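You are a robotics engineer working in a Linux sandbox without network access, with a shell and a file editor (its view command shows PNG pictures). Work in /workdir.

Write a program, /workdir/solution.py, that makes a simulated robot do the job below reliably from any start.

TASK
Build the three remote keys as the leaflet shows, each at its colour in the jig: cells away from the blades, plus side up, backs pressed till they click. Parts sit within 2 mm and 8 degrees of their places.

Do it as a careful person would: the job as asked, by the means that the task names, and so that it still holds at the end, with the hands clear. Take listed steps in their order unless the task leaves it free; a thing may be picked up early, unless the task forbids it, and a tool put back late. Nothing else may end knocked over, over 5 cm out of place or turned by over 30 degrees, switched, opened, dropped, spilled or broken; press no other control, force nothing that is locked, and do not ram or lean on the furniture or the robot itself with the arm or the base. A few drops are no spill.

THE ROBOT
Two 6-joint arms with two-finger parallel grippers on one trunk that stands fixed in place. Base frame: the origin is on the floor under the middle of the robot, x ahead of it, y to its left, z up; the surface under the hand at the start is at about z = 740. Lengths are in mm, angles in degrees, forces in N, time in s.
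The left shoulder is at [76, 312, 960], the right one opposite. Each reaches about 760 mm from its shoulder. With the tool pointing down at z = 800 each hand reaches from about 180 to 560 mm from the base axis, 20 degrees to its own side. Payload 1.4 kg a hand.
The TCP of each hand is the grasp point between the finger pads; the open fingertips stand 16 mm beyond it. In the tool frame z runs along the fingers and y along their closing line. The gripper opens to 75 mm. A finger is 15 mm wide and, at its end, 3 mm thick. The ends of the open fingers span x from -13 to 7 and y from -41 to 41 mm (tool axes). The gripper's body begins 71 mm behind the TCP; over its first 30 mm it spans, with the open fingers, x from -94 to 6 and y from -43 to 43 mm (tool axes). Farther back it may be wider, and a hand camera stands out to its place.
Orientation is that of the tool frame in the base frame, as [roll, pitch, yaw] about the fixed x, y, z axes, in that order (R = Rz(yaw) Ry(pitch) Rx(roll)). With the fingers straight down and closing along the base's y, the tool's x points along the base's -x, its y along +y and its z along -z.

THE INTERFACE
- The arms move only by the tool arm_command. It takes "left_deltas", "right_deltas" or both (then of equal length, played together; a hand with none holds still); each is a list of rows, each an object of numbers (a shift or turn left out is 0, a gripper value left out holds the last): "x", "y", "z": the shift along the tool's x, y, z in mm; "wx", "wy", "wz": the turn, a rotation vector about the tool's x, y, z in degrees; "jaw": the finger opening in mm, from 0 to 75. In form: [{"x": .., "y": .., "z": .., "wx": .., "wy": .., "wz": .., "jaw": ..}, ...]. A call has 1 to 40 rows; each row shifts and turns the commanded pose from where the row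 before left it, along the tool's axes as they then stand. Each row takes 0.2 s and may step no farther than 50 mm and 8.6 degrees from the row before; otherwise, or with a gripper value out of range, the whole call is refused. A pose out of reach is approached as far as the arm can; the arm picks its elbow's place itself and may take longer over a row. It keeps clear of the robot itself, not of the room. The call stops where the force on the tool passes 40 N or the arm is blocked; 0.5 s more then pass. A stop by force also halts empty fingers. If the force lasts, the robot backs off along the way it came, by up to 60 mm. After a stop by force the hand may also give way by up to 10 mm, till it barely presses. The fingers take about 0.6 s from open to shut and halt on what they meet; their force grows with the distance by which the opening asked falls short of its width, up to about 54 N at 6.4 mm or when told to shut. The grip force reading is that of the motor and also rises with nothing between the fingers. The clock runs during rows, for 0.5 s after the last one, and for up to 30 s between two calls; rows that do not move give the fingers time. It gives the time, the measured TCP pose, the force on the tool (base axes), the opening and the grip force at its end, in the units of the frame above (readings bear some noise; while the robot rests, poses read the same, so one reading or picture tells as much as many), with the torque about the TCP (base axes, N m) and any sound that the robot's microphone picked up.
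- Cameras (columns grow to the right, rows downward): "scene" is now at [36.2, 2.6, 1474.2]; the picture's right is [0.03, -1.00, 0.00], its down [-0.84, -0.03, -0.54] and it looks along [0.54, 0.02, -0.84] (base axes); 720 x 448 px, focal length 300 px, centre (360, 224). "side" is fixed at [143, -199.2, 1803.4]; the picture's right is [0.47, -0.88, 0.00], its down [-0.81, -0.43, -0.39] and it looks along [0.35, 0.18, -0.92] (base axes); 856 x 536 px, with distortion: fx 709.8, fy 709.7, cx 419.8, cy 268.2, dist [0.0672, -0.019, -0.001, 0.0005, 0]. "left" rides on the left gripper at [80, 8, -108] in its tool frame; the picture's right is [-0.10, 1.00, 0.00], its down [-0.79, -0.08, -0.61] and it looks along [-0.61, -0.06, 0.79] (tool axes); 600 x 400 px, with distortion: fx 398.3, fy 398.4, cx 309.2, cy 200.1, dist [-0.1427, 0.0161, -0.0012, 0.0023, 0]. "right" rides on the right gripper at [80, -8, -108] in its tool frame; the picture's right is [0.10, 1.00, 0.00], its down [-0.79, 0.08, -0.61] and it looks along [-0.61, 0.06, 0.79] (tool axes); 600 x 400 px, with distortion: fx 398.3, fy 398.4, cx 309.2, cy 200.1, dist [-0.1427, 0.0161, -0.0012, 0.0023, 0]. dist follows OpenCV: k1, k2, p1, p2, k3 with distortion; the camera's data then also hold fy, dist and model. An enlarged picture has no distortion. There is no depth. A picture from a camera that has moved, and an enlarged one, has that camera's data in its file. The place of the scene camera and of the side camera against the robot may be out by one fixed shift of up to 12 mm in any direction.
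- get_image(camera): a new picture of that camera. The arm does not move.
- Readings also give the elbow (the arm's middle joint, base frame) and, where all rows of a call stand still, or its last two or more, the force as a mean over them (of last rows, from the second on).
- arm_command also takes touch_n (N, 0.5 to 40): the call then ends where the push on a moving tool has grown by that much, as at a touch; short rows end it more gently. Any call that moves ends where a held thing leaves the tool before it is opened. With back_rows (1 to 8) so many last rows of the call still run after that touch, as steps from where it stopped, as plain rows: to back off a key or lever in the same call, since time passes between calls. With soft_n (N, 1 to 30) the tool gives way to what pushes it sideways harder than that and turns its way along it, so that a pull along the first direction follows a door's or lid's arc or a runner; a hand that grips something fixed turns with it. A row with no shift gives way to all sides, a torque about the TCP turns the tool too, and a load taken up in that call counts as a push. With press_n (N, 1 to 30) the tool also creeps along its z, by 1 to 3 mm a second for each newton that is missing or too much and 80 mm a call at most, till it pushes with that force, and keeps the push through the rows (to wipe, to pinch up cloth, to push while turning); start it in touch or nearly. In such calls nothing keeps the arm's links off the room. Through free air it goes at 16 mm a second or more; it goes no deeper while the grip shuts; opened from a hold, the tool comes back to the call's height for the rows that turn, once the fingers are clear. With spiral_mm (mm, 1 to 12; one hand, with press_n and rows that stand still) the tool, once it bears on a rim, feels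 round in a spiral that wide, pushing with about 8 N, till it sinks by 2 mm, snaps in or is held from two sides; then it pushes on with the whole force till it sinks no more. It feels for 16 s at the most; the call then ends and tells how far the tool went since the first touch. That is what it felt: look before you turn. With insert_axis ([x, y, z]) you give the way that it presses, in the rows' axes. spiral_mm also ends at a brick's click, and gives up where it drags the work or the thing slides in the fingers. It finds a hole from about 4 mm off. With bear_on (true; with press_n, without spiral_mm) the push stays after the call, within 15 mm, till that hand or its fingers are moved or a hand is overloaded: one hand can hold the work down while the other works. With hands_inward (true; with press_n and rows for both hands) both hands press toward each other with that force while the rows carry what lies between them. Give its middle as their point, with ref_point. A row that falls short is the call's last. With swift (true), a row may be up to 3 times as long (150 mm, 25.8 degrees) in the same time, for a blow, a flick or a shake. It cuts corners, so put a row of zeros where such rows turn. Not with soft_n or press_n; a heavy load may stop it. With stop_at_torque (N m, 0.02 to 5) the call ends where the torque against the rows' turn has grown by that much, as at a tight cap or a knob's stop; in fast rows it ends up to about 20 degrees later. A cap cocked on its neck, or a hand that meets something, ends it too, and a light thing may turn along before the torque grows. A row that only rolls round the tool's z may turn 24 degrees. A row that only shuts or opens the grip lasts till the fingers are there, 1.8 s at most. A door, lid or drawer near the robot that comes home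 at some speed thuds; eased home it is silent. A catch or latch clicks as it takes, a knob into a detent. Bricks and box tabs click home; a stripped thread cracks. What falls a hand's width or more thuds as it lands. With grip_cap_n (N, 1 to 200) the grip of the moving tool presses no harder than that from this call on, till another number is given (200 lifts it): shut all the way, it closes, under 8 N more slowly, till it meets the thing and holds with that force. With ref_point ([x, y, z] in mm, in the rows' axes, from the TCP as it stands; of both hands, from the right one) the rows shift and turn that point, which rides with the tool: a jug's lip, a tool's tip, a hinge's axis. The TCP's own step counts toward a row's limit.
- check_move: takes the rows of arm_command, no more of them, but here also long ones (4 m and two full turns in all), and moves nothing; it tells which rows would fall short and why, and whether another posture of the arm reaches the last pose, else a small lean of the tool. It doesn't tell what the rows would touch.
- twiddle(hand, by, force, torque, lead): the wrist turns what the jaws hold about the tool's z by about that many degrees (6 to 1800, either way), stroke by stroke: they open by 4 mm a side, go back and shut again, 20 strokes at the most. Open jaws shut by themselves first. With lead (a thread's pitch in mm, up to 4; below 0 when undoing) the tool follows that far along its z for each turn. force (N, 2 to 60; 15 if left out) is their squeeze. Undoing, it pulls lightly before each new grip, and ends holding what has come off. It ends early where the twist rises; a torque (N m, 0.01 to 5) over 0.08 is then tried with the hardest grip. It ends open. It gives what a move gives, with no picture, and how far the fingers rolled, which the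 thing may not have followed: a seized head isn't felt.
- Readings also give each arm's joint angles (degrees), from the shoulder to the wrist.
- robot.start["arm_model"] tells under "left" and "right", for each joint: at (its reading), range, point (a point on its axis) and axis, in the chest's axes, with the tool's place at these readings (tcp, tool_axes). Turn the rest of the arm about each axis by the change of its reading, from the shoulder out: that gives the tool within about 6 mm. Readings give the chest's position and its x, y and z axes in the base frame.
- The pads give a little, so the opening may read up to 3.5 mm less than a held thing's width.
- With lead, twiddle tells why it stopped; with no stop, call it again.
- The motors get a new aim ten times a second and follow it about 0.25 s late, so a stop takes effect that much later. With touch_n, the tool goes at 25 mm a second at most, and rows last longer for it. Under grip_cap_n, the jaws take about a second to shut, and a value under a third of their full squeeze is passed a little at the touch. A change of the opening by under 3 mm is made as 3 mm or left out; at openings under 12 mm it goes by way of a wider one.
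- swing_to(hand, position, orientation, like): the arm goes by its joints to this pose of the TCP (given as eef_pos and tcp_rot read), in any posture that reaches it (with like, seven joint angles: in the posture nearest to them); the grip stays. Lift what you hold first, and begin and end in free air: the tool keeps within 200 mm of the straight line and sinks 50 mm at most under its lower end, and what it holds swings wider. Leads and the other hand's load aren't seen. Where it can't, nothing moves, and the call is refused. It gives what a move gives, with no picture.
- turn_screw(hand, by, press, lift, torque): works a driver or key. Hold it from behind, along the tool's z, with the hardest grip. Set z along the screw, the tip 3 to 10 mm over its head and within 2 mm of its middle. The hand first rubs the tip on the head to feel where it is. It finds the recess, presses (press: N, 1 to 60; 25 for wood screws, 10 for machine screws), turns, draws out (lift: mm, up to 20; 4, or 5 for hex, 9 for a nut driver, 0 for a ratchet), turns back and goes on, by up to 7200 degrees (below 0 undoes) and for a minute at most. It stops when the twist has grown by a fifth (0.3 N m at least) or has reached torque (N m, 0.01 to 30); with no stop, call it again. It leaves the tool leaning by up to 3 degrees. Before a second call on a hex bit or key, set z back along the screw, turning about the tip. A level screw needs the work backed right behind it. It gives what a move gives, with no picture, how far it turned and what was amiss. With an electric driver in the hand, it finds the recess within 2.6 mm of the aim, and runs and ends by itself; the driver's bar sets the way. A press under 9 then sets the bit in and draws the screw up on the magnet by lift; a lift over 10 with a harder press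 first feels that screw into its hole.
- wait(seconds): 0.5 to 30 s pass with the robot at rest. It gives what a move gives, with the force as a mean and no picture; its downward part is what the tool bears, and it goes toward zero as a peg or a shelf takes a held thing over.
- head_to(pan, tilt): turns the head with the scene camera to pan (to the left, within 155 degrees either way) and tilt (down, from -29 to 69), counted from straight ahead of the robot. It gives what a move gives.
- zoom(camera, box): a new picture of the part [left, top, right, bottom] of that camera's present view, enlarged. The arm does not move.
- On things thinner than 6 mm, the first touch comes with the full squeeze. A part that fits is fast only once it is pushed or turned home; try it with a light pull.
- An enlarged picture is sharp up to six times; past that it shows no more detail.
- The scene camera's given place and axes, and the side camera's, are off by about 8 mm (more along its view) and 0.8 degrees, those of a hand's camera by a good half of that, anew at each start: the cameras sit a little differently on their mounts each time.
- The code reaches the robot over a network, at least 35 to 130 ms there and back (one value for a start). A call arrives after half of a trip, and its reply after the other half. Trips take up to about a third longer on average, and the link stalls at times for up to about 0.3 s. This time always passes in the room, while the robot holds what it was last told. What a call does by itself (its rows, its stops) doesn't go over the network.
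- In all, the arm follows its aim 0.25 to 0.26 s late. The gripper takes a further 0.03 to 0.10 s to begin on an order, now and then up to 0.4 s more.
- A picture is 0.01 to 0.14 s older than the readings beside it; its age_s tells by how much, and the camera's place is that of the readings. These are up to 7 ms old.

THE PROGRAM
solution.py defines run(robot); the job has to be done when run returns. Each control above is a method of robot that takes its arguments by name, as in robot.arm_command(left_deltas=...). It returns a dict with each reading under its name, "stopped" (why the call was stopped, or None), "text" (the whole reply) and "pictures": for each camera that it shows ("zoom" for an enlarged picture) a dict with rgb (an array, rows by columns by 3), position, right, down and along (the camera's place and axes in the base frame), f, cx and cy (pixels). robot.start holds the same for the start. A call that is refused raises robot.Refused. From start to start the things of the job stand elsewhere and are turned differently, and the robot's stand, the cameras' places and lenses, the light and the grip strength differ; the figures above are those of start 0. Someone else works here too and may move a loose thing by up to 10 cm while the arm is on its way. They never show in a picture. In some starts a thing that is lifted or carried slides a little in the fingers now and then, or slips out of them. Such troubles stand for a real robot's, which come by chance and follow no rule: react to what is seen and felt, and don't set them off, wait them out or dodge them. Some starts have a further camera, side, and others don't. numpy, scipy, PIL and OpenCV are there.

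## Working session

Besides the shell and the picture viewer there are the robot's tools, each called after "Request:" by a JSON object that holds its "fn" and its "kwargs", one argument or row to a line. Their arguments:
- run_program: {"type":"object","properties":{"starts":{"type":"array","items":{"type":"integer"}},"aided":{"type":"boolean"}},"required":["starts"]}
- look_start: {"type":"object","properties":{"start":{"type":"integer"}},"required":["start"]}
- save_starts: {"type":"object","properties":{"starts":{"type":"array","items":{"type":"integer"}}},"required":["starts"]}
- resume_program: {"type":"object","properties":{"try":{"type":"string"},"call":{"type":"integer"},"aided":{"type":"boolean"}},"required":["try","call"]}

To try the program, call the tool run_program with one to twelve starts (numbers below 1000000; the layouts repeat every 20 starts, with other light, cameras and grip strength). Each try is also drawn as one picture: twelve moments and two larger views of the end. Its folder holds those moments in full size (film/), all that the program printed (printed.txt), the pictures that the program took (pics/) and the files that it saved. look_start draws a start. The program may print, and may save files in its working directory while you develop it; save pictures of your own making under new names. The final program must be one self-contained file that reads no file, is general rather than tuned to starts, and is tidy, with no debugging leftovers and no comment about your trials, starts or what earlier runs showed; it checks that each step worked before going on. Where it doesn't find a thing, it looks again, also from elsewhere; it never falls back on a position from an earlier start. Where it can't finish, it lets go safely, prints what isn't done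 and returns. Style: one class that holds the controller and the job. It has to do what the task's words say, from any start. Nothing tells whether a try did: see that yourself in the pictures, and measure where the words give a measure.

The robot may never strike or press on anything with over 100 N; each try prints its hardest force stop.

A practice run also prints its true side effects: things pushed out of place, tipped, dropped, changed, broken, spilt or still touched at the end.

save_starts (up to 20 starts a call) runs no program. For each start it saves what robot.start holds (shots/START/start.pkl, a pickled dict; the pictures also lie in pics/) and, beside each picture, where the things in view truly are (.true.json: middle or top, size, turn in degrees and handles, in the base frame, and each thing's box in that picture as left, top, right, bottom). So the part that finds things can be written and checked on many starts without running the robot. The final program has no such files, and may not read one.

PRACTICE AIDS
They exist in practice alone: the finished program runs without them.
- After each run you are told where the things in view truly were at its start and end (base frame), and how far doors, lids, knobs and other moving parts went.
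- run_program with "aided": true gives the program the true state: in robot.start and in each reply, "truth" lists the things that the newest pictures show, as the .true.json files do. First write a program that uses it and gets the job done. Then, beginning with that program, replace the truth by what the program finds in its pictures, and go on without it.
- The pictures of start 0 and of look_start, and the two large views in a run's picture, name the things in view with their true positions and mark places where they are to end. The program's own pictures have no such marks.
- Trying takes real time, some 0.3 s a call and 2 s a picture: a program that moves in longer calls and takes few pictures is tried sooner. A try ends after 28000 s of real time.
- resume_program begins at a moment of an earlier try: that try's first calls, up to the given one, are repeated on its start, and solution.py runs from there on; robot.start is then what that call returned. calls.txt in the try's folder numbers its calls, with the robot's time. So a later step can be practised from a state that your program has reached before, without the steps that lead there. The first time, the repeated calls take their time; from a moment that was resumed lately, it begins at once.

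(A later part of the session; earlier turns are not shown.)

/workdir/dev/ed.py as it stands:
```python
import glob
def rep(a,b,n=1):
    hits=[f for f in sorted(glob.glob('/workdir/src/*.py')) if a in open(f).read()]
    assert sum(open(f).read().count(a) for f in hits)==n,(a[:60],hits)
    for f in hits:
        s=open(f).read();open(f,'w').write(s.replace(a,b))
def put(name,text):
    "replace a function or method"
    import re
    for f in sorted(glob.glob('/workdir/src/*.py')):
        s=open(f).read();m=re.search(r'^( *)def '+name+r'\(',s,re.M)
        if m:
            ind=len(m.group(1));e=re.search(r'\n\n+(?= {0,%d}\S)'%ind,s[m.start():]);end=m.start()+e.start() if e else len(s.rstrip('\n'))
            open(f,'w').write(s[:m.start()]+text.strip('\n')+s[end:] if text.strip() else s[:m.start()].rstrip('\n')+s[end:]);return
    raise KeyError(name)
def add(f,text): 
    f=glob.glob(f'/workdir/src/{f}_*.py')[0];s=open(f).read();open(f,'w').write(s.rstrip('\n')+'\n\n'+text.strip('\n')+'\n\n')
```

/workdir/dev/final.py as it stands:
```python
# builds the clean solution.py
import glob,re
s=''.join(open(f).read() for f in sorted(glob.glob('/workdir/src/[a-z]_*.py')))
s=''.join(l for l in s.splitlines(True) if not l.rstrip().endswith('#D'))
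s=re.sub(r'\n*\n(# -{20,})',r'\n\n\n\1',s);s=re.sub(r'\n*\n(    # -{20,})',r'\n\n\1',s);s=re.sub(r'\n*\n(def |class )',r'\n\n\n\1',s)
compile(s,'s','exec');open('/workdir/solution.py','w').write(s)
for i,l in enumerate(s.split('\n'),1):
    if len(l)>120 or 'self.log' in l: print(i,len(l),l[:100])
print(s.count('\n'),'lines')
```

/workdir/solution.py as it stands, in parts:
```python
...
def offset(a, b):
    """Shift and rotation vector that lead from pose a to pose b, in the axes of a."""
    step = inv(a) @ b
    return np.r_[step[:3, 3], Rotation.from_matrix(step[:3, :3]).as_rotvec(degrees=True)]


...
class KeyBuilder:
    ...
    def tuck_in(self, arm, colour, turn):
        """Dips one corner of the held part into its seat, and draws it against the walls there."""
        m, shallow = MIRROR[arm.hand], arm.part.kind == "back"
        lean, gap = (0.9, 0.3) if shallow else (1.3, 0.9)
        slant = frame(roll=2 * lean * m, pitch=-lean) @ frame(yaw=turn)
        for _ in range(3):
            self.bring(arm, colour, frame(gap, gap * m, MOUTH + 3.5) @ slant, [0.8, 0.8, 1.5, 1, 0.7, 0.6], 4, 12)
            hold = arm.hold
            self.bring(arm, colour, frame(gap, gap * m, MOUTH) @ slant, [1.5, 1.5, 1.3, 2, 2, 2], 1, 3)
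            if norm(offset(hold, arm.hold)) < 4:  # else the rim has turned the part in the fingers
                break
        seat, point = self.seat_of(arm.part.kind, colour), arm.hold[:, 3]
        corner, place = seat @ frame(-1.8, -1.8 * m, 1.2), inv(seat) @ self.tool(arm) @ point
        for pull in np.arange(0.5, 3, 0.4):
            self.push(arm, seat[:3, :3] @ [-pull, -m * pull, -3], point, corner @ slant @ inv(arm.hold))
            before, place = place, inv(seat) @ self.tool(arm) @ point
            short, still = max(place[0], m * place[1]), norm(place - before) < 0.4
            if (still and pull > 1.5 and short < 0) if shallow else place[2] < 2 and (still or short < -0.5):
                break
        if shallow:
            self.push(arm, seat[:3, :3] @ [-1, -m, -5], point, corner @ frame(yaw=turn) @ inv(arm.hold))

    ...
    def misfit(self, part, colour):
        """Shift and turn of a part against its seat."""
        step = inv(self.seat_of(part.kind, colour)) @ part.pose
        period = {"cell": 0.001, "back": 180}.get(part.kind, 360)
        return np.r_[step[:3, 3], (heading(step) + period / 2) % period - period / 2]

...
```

```bash
cd /workdir/dev && python3 - <<'E'
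from ed import *
rep('''            if norm(offset(hold, arm.hold)) < 4:  # else the rim has turned the part in the fingers
''','''            x, y, _, _ = self.misfit(arm.part, colour)
            if min(x, m * y) > -1 and norm(offset(hold, arm.hold)) < 4:  # else the part has come down on the rim
''')
E
cd .. && python3 dev/final.py && diff dev/final_v3.py solution.py; cp solution.py dev/final_v4.py; python3 -m pyflakes solution.py 2>/dev/null; python3 -c "import solution"
```

```text
1918 lines
679a680,685
> def slant_of(arm, turn):
>     """How the held part is turned against its seat as it comes down; all but a cell go in corner first."""
>     lean = {"cell": 0, "back": 0.9}.get(arm.part.kind, 1.3)
>     return frame(roll=2 * lean * MIRROR[arm.hand], pitch=-lean) @ frame(yaw=turn)
> 
> 
1466,1467c1472
<         lean, gap = (0.9, 0.3) if shallow else (1.3, 0.9)
<         slant = frame(roll=2 * lean * m, pitch=-lean) @ frame(yaw=turn)
---
>         slant, gap = slant_of(arm, turn), 0.3 if shallow else 0.9
1472c1477,1478
<             if norm(offset(hold, arm.hold)) < 4:  # else the rim has turned the part in the fingers
---
>             x, y, _, _ = self.misfit(arm.part, colour)
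>             if min(x, m * y) > -1 and norm(offset(hold, arm.hold)) < 4:  # else the part has come down on the rim
1615c1621,1622
<         self.glide(arm, [self.seat_of(part.kind, colour) @ frame(z=MOUTH + 10, yaw=turn) @ inv(arm.hold)], 10)
---
>         hover = self.seat_of(part.kind, colour) @ frame(z=MOUTH + 10) @ slant_of(arm, turn)
>         self.glide(arm, [hover @ inv(arm.hold)], 10)
```

Request:
{"fn": "run_program", "kwargs": {
  "starts": [272,273,274,275,276,277,278,279,280,281]
}}

```text
start 272: the program ran to its end; ended at 769 s after 782 calls; force stops 0; side effects: none; picture: runs/086_start272/film.png
truly, at the start (base frame, mm): key shell middle [501.0, 129.0, 759.0], turned -87.0 degrees; circuit board middle [481.0, -302.0, 759.0], turned -91.0 degrees; coin cell middle [592.0, 184.0, 754.0], turned -85.0 degrees; key shell middle [507.0, 65.0, 759.0], turned -88.0 degrees; circuit board middle [484.0, -371.0, 759.0], turned -98.0 degrees; coin cell middle [582.0, 129.0, 748.0], turned -86.0 degrees; key shell middle [512.0, 193.0, 759.0], turned -98.0 degrees; circuit board middle [483.0, -424.0, 759.0], turned -91.0 degrees; coin cell middle [598.0, 53.0, 757.0], turned -91.0 degrees; key back middle [688.0, -320.0, 744.0], turned 166.0 degrees; key back middle [578.0, -193.0, 756.0], turned -50.0 degrees; key back middle [570.0, -367.0, 754.0], turned -91.0 degrees
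truly, at the end (base frame, mm): key shell middle [525.0, -47.0, 756.0], turned -91.0 degrees; circuit board middle [503.0, -197.0, 759.0], turned -91.0 degrees; coin cell middle [488.0, -196.0, 760.0], turned -81.0 degrees; key shell middle [524.0, -122.0, 756.0], turned -91.0 degrees; circuit board middle [504.0, -122.0, 759.0], turned -91.0 degrees; coin cell middle [489.0, -47.0, 760.0], turned -103.0 degrees; key shell middle [523.0, -197.0, 756.0], turned -91.0 degrees; circuit board middle [504.0, -47.0, 759.0], turned -91.0 degrees; coin cell middle [489.0, -122.0, 760.0], turned -110.0 degrees; key back middle [505.0, -47.0, 763.0], turned -91.0 degrees; key back middle [504.0, -122.0, 763.0], turned -91.0 degrees; key back middle [503.0, -197.0, 763.0], turned -91.0 degrees
fit_part: a back is not where it was

start 273: the program ran to its end; ended at 819 s after 866 calls; force stops 0; side effects: none; picture: runs/086_start273/film.png
truly, at the start (base frame, mm): key shell middle [484.0, 160.0, 759.0], turned -85.0 degrees; circuit board middle [475.0, -264.0, 759.0], turned -89.0 degrees; coin cell middle [570.0, 204.0, 748.0], turned -81.0 degrees; key shell middle [486.0, 98.0, 759.0], turned -89.0 degrees; circuit board middle [476.0, -328.0, 759.0], turned -89.0 degrees; coin cell middle [581.0, 163.0, 757.0], turned -89.0 degrees; key shell middle [477.0, 228.0, 759.0], turned -87.0 degrees; circuit board middle [476.0, -392.0, 759.0], turned -89.0 degrees; coin cell middle [574.0, 115.0, 748.0], turned -87.0 degrees; key back middle [655.0, -307.0, 744.0], turned 139.0 degrees; key back middle [580.0, -182.0, 754.0], turned 86.0 degrees; key back middle [566.0, -327.0, 754.0], turned -89.0 degrees
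truly, at the end (base frame, mm): key shell middle [512.0, -8.0, 756.0], turned -89.0 degrees; circuit board middle [494.0, -158.0, 759.0], turned -89.0 degrees; coin cell middle [478.0, -84.0, 760.0], turned -59.0 degrees; key shell middle [512.0, -84.0, 756.0], turned -89.0 degrees; circuit board middle [493.0, -83.0, 759.0], turned -89.0 degrees; coin cell middle [475.0, -9.0, 760.0], turned -117.0 degrees; key shell middle [513.0, -159.0, 756.0], turned -89.0 degrees; circuit board middle [491.0, -9.0, 759.0], turned -89.0 degrees; coin cell middle [478.0, -158.0, 760.0], turned -80.0 degrees; key back middle [492.0, -9.0, 763.0], turned -89.0 degrees; key back middle [492.0, -84.0, 763.0], turned 91.0 degrees; key back middle [493.0, -159.0, 763.0], turned -89.0 degrees
fit_part: the fingers don't get down to a cell
fit_part: the fingers don't get down to a cell

start 274: the program ran to its end; ended at 986 s after 867 calls; force stops 0; side effects: none; picture: runs/086_start274/film.png
truly, at the start (base frame, mm): key shell middle [497.0, 218.0, 759.0], turned -94.0 degrees; circuit board middle [466.0, -199.0, 759.0], turned -91.0 degrees; coin cell middle [574.0, 275.0, 748.0], turned -104.0 degrees; key shell middle [496.0, 157.0, 759.0], turned -87.0 degrees; circuit board middle [465.0, -267.0, 759.0], turned -86.0 degrees; coin cell middle [585.0, 220.0, 757.0], turned -87.0 degrees; key shell middle [490.0, 287.0, 759.0], turned -92.0 degrees; circuit board middle [463.0, -327.0, 759.0], turned -91.0 degrees; coin cell middle [584.0, 178.0, 748.0], turned -87.0 degrees; key back middle [714.0, -273.0, 744.0], turned -21.0 degrees; key back middle [617.0, -20.0, 744.0], turned 82.0 degrees; key back middle [554.0, -266.0, 754.0], turned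 -91.0 degrees
truly, at the end (base frame, mm): key shell middle [511.0, 56.0, 756.0], turned -91.0 degrees; circuit board middle [491.0, 56.0, 759.0], turned -91.0 degrees; coin cell middle [476.0, 57.0, 760.0], turned 63.0 degrees; key shell middle [510.0, -20.0, 756.0], turned -91.0 degrees; circuit board middle [488.0, -94.0, 759.0], turned -91.0 degrees; coin cell middle [475.0, -20.0, 760.0], turned -74.0 degrees; key shell middle [508.0, -95.0, 756.0], turned -91.0 degrees; circuit board middle [490.0, -19.0, 759.0], turned -90.0 degrees; coin cell middle [473.0, -93.0, 760.0], turned -68.0 degrees; key back middle [491.0, 57.0, 763.0], turned 89.0 degrees; key back middle [490.0, -19.0, 763.0], turned 89.0 degrees; key back middle [488.0, -95.0, 763.0], turned -91.0 degrees
fit_part: a shell is not where it was
fit_part: stopped in row 13 (left hand): the held thing left the tool; the commanded pose is now the measured one
fit_part: a pose is out of reach

start 275: the program ran to its end; ended at 656 s after 679 calls; force stops 0; side effects: none; picture: runs/086_start275/film.png
truly, at the start (base frame, mm): key shell middle [453.0, 273.0, 759.0], turned -88.0 degrees; circuit board middle [447.0, -151.0, 759.0], turned -89.0 degrees; coin cell middle [554.0, 324.0, 748.0], turned -87.0 degrees; key shell middle [470.0, 206.0, 759.0], turned -95.0 degrees; circuit board middle [448.0, -215.0, 759.0], turned -89.0 degrees; coin cell middle [536.0, 264.0, 748.0], turned -96.0 degrees; key shell middle [470.0, 337.0, 759.0], turned -83.0 degrees; circuit board middle [449.0, -279.0, 759.0], turned -89.0 degrees; coin cell middle [553.0, 213.0, 757.0], turned -89.0 degrees; key back middle [493.0, -366.0, 744.0], turned -97.0 degrees; key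 back middle [537.0, -150.0, 754.0], turned -89.0 degrees; key back middle [538.0, -214.0, 754.0], turned -89.0 degrees
truly, at the end (base frame, mm): key shell middle [483.0, 106.0, 756.0], turned -89.0 degrees; circuit board middle [464.0, 105.0, 759.0], turned -89.0 degrees; coin cell middle [449.0, 30.0, 761.0], turned -143.0 degrees; key shell middle [484.0, 30.0, 756.0], turned -89.0 degrees; circuit board middle [466.0, -45.0, 759.0], turned -89.0 degrees; coin cell middle [449.0, 105.0, 760.0], turned -174.0 degrees; key shell middle [485.0, -45.0, 756.0], turned -89.0 degrees; circuit board middle [465.0, 31.0, 759.0], turned -89.0 degrees; coin cell middle [451.0, -45.0, 760.0], turned -97.0 degrees; key back middle [463.0, 106.0, 763.0], turned -89.0 degrees; key back middle [464.0, 30.0, 763.0], turned -89.0 degrees; key back middle [465.0, -45.0, 763.0], turned -89.0 degrees
fit_part: the board of the red key doesn't go home

start 276: the program ran to its end; ended at 828 s after 761 calls; force stops 0; side effects: none; picture: runs/086_start276/film.png
truly, at the start (base frame, mm): key shell middle [478.0, 223.0, 759.0], turned -99.0 degrees; circuit board middle [459.0, -204.0, 759.0], turned -91.0 degrees; coin cell middle [561.0, 284.0, 752.0], turned -88.0 degrees; key shell middle [478.0, 158.0, 759.0], turned -91.0 degrees; circuit board middle [459.0, -268.0, 759.0], turned -91.0 degrees; coin cell middle [564.0, 234.0, 748.0], turned -86.0 degrees; key shell middle [479.0, 286.0, 759.0], turned -91.0 degrees; circuit board middle [458.0, -332.0, 759.0], turned -91.0 degrees; coin cell middle [560.0, 170.0, 748.0], turned -95.0 degrees; key back middle [676.0, -300.0, 744.0], turned -114.0 degrees; key back middle [628.0, -32.0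, 744.0], turned 164.0 degrees; key back middle [549.0, -269.0, 754.0], turned -91.0 degrees
truly, at the end (base frame, mm): key shell middle [501.0, 52.0, 756.0], turned -91.0 degrees; circuit board middle [481.0, 52.0, 759.0], turned -91.0 degrees; coin cell middle [465.0, -100.0, 760.0], turned 121.0 degrees; key shell middle [501.0, -24.0, 756.0], turned -91.0 degrees; circuit board middle [480.0, -100.0, 759.0], turned -91.0 degrees; coin cell middle [466.0, 53.0, 760.0], turned 66.0 degrees; key shell middle [500.0, -99.0, 756.0], turned -91.0 degrees; circuit board middle [480.0, -24.0, 759.0], turned -91.0 degrees; coin cell middle [465.0, -24.0, 760.0], turned -126.0 degrees; key back middle [481.0, 52.0, 763.0], turned -90.0 degrees; key back middle [481.0, -24.0, 763.0], turned 89.0 degrees; key back middle [480.0, -99.0, 763.0], turned -91.0 degrees

start 277: the program ran to its end; ended at 637 s after 637 calls; force stops 0; side effects: none; picture: runs/086_start277/film.png
truly, at the start (base frame, mm): key shell middle [500.0, 232.0, 759.0], turned -93.0 degrees; circuit board middle [493.0, -195.0, 759.0], turned -87.0 degrees; coin cell middle [580.0, 300.0, 757.0], turned -87.0 degrees; key shell middle [495.0, 169.0, 759.0], turned -89.0 degrees; circuit board middle [498.0, -258.0, 759.0], turned -86.0 degrees; coin cell middle [583.0, 236.0, 757.0], turned -87.0 degrees; key shell middle [488.0, 294.0, 759.0], turned -88.0 degrees; circuit board middle [500.0, -323.0, 759.0], turned -87.0 degrees; coin cell middle [586.0, 197.0, 748.0], turned -93.0 degrees; key back middle [591.0, -425.0, 744.0], turned -143.0 degrees; key back middle [583.0, -191.0, 754.0], turned -87.0 degrees; key back middle [586.0, -258.0, 754.0], turned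 -87.0 degrees
truly, at the end (base frame, mm): key shell middle [520.0, 62.0, 756.0], turned -87.0 degrees; circuit board middle [501.0, 60.0, 759.0], turned -87.0 degrees; coin cell middle [485.0, 60.0, 760.0], turned -112.0 degrees; key shell middle [524.0, -13.0, 756.0], turned -87.0 degrees; circuit board middle [508.0, -88.0, 759.0], turned -87.0 degrees; coin cell middle [490.0, -14.0, 760.0], turned -121.0 degrees; key shell middle [528.0, -88.0, 756.0], turned -87.0 degrees; circuit board middle [504.0, -13.0, 759.0], turned -87.0 degrees; coin cell middle [492.0, -89.0, 760.0], turned -94.0 degrees; key back middle [500.0, 61.0, 763.0], turned -87.0 degrees; key back middle [504.0, -14.0, 763.0], turned -87.0 degrees; key back middle [508.0, -89.0, 763.0], turned -87.0 degrees

start 278: the program ran to its end; ended at 765 s after 704 calls; force stops 0; side effects: none; picture: runs/086_start278/film.png
truly, at the start (base frame, mm): key shell middle [483.0, 246.0, 759.0], turned -83.0 degrees; circuit board middle [468.0, -188.0, 759.0], turned -88.0 degrees; coin cell middle [572.0, 295.0, 753.0], turned -80.0 degrees; key shell middle [472.0, 182.0, 759.0], turned -95.0 degrees; circuit board middle [460.0, -246.0, 759.0], turned -90.0 degrees; coin cell middle [573.0, 243.0, 757.0], turned -90.0 degrees; key shell middle [477.0, 308.0, 759.0], turned -90.0 degrees; circuit board middle [463.0, -306.0, 759.0], turned -87.0 degrees; coin cell middle [575.0, 197.0, 748.0], turned -91.0 degrees; key back middle [559.0, -419.0, 744.0], turned 103.0 degrees; key back middle [550.0, -183.0, 754.0], turned -90.0 degrees; key back middle [675.0, -300.0, 744.0], turned -162.0 degrees
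truly, at the end (base frame, mm): key shell middle [501.0, 73.0, 756.0], turned -90.0 degrees; circuit board middle [480.0, -77.0, 759.0], turned -91.0 degrees; coin cell middle [465.0, -77.0, 760.0], turned -31.0 degrees; key shell middle [500.0, -2.0, 756.0], turned -90.0 degrees; circuit board middle [481.0, 74.0, 759.0], turned -90.0 degrees; coin cell middle [466.0, 74.0, 760.0], turned -156.0 degrees; key shell middle [500.0, -77.0, 756.0], turned -90.0 degrees; circuit board middle [481.0, -2.0, 759.0], turned -90.0 degrees; coin cell middle [467.0, -2.0, 760.0], turned 93.0 degrees; key back middle [481.0, 73.0, 763.0], turned 90.0 degrees; key back middle [480.0, -2.0, 763.0], turned -90.0 degrees; key back middle [480.0, -77.0, 763.0], turned -90.0 degrees
fit_part: a board is not where it was

start 279: the program ran to its end; ended at 779 s after 731 calls; force stops 0; side effects: none; picture: runs/086_start279/film.png
truly, at the start (base frame, mm): key shell middle [457.0, 256.0, 759.0], turned -84.0 degrees; circuit board middle [487.0, -169.0, 759.0], turned -84.0 degrees; coin cell middle [545.0, 330.0, 757.0], turned -84.0 degrees; key shell middle [452.0, 194.0, 759.0], turned -82.0 degrees; circuit board middle [500.0, -229.0, 759.0], turned -85.0 degrees; coin cell middle [545.0, 263.0, 755.0], turned -69.0 degrees; key shell middle [457.0, 321.0, 759.0], turned -89.0 degrees; circuit board middle [512.0, -291.0, 759.0], turned -84.0 degrees; coin cell middle [541.0, 214.0, 748.0], turned -76.0 degrees; key back middle [686.0, -222.0, 744.0], turned -16.0 degrees; key back middle [619.0, -132.0, 747.0], turned -142.0 degrees; key back middle [584.0, -223.0, 754.0], turned -84.0 degrees
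truly, at the end (base frame, mm): key shell middle [499.0, 90.0, 756.0], turned -84.0 degrees; circuit board middle [480.0, 87.0, 759.0], turned -83.0 degrees; coin cell middle [465.0, 86.0, 760.0], turned 47.0 degrees; key shell middle [507.0, 15.0, 756.0], turned -84.0 degrees; circuit board middle [495.0, -63.0, 759.0], turned -85.0 degrees; coin cell middle [480.0, -64.0, 760.0], turned -164.0 degrees; key shell middle [515.0, -60.0, 756.0], turned -84.0 degrees; circuit board middle [488.0, 13.0, 759.0], turned -83.0 degrees; coin cell middle [472.0, 11.0, 760.0], turned -111.0 degrees; key back middle [479.0, 88.0, 763.0], turned 97.0 degrees; key back middle [487.0, 13.0, 763.0], turned -84.0 degrees; key back middle [495.0, -62.0, 763.0], turned -84.0 degrees

start 280: the program ran to its end; ended at 633 s after 638 calls; force stops 0; side effects: none; picture: runs/086_start280/film.png
truly, at the start (base frame, mm): key shell middle [457.0, 188.0, 759.0], turned -88.0 degrees; circuit board middle [475.0, -233.0, 759.0], turned -85.0 degrees; coin cell middle [533.0, 247.0, 748.0], turned -74.0 degrees; key shell middle [445.0, 126.0, 759.0], turned -88.0 degrees; circuit board middle [480.0, -303.0, 759.0], turned -87.0 degrees; coin cell middle [546.0, 201.0, 757.0], turned -85.0 degrees; key shell middle [439.0, 254.0, 759.0], turned -91.0 degrees; circuit board middle [487.0, -361.0, 759.0], turned -85.0 degrees; coin cell middle [547.0, 138.0, 757.0], turned -67.0 degrees; key back middle [642.0, -376.0, 748.0], turned 18.0 degrees; key back middle [625.0, -183.0, 748.0], turned -75.0 degrees; key back middle [571.0, -289.0, 754.0], turned -85.0 degrees
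truly, at the end (base frame, mm): key shell middle [491.0, 26.0, 756.0], turned -85.0 degrees; circuit board middle [485.0, -126.0, 759.0], turned -85.0 degrees; coin cell middle [456.0, 22.0, 760.0], turned -110.0 degrees; key shell middle [498.0, -50.0, 756.0], turned -85.0 degrees; circuit board middle [479.0, -51.0, 759.0], turned -85.0 degrees; coin cell middle [470.0, -127.0, 760.0], turned -124.0 degrees; key shell middle [505.0, -125.0, 756.0], turned -85.0 degrees; circuit board middle [471.0, 24.0, 759.0], turned -85.0 degrees; coin cell middle [465.0, -52.0, 760.0], turned -86.0 degrees; key back middle [471.0, 24.0, 763.0], turned 96.0 degrees; key back middle [478.0, -51.0, 763.0], turned -84.0 degrees; key back middle [485.0, -126.0, 763.0], turned -85.0 degrees

start 281: the program ran to its end; ended at 719 s after 668 calls; force stops 0; side effects: none; picture: runs/086_start281/film.png
truly, at the start (base frame, mm): key shell middle [489.0, 237.0, 759.0], turned -87.0 degrees; circuit board middle [478.0, -194.0, 759.0], turned -90.0 degrees; coin cell middle [572.0, 281.0, 748.0], turned -83.0 degrees; key shell middle [493.0, 168.0, 759.0], turned -90.0 degrees; circuit board middle [478.0, -258.0, 759.0], turned -90.0 degrees; coin cell middle [575.0, 240.0, 748.0], turned -93.0 degrees; key shell middle [489.0, 297.0, 759.0], turned -89.0 degrees; circuit board middle [481.0, -318.0, 759.0], turned -92.0 degrees; coin cell middle [591.0, 178.0, 753.0], turned -85.0 degrees; key back middle [568.0, -407.0, 744.0], turned -6.0 degrees; key back middle [568.0, -195.0, 754.0], turned -90.0 degrees; key back middle [668.0, -313.0, 744.0], turned -23.0 degrees
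truly, at the end (base frame, mm): key shell middle [517.0, 61.0, 756.0], turned -90.0 degrees; circuit board middle [498.0, 61.0, 759.0], turned -91.0 degrees; coin cell middle [483.0, 62.0, 760.0], turned -96.0 degrees; key shell middle [517.0, -14.0, 756.0], turned -90.0 degrees; circuit board middle [497.0, -89.0, 759.0], turned -88.0 degrees; coin cell middle [482.0, -15.0, 760.0], turned -117.0 degrees; key shell middle [517.0, -89.0, 756.0], turned -90.0 degrees; circuit board middle [497.0, -14.0, 759.0], turned -90.0 degrees; coin cell middle [482.0, -89.0, 760.0], turned 77.0 degrees; key back middle [497.0, 61.0, 763.0], turned 90.0 degrees; key back middle [497.0, -14.0, 763.0], turned -90.0 degrees; key back middle [497.0, -89.0, 763.0], turned 90.0 degrees
```

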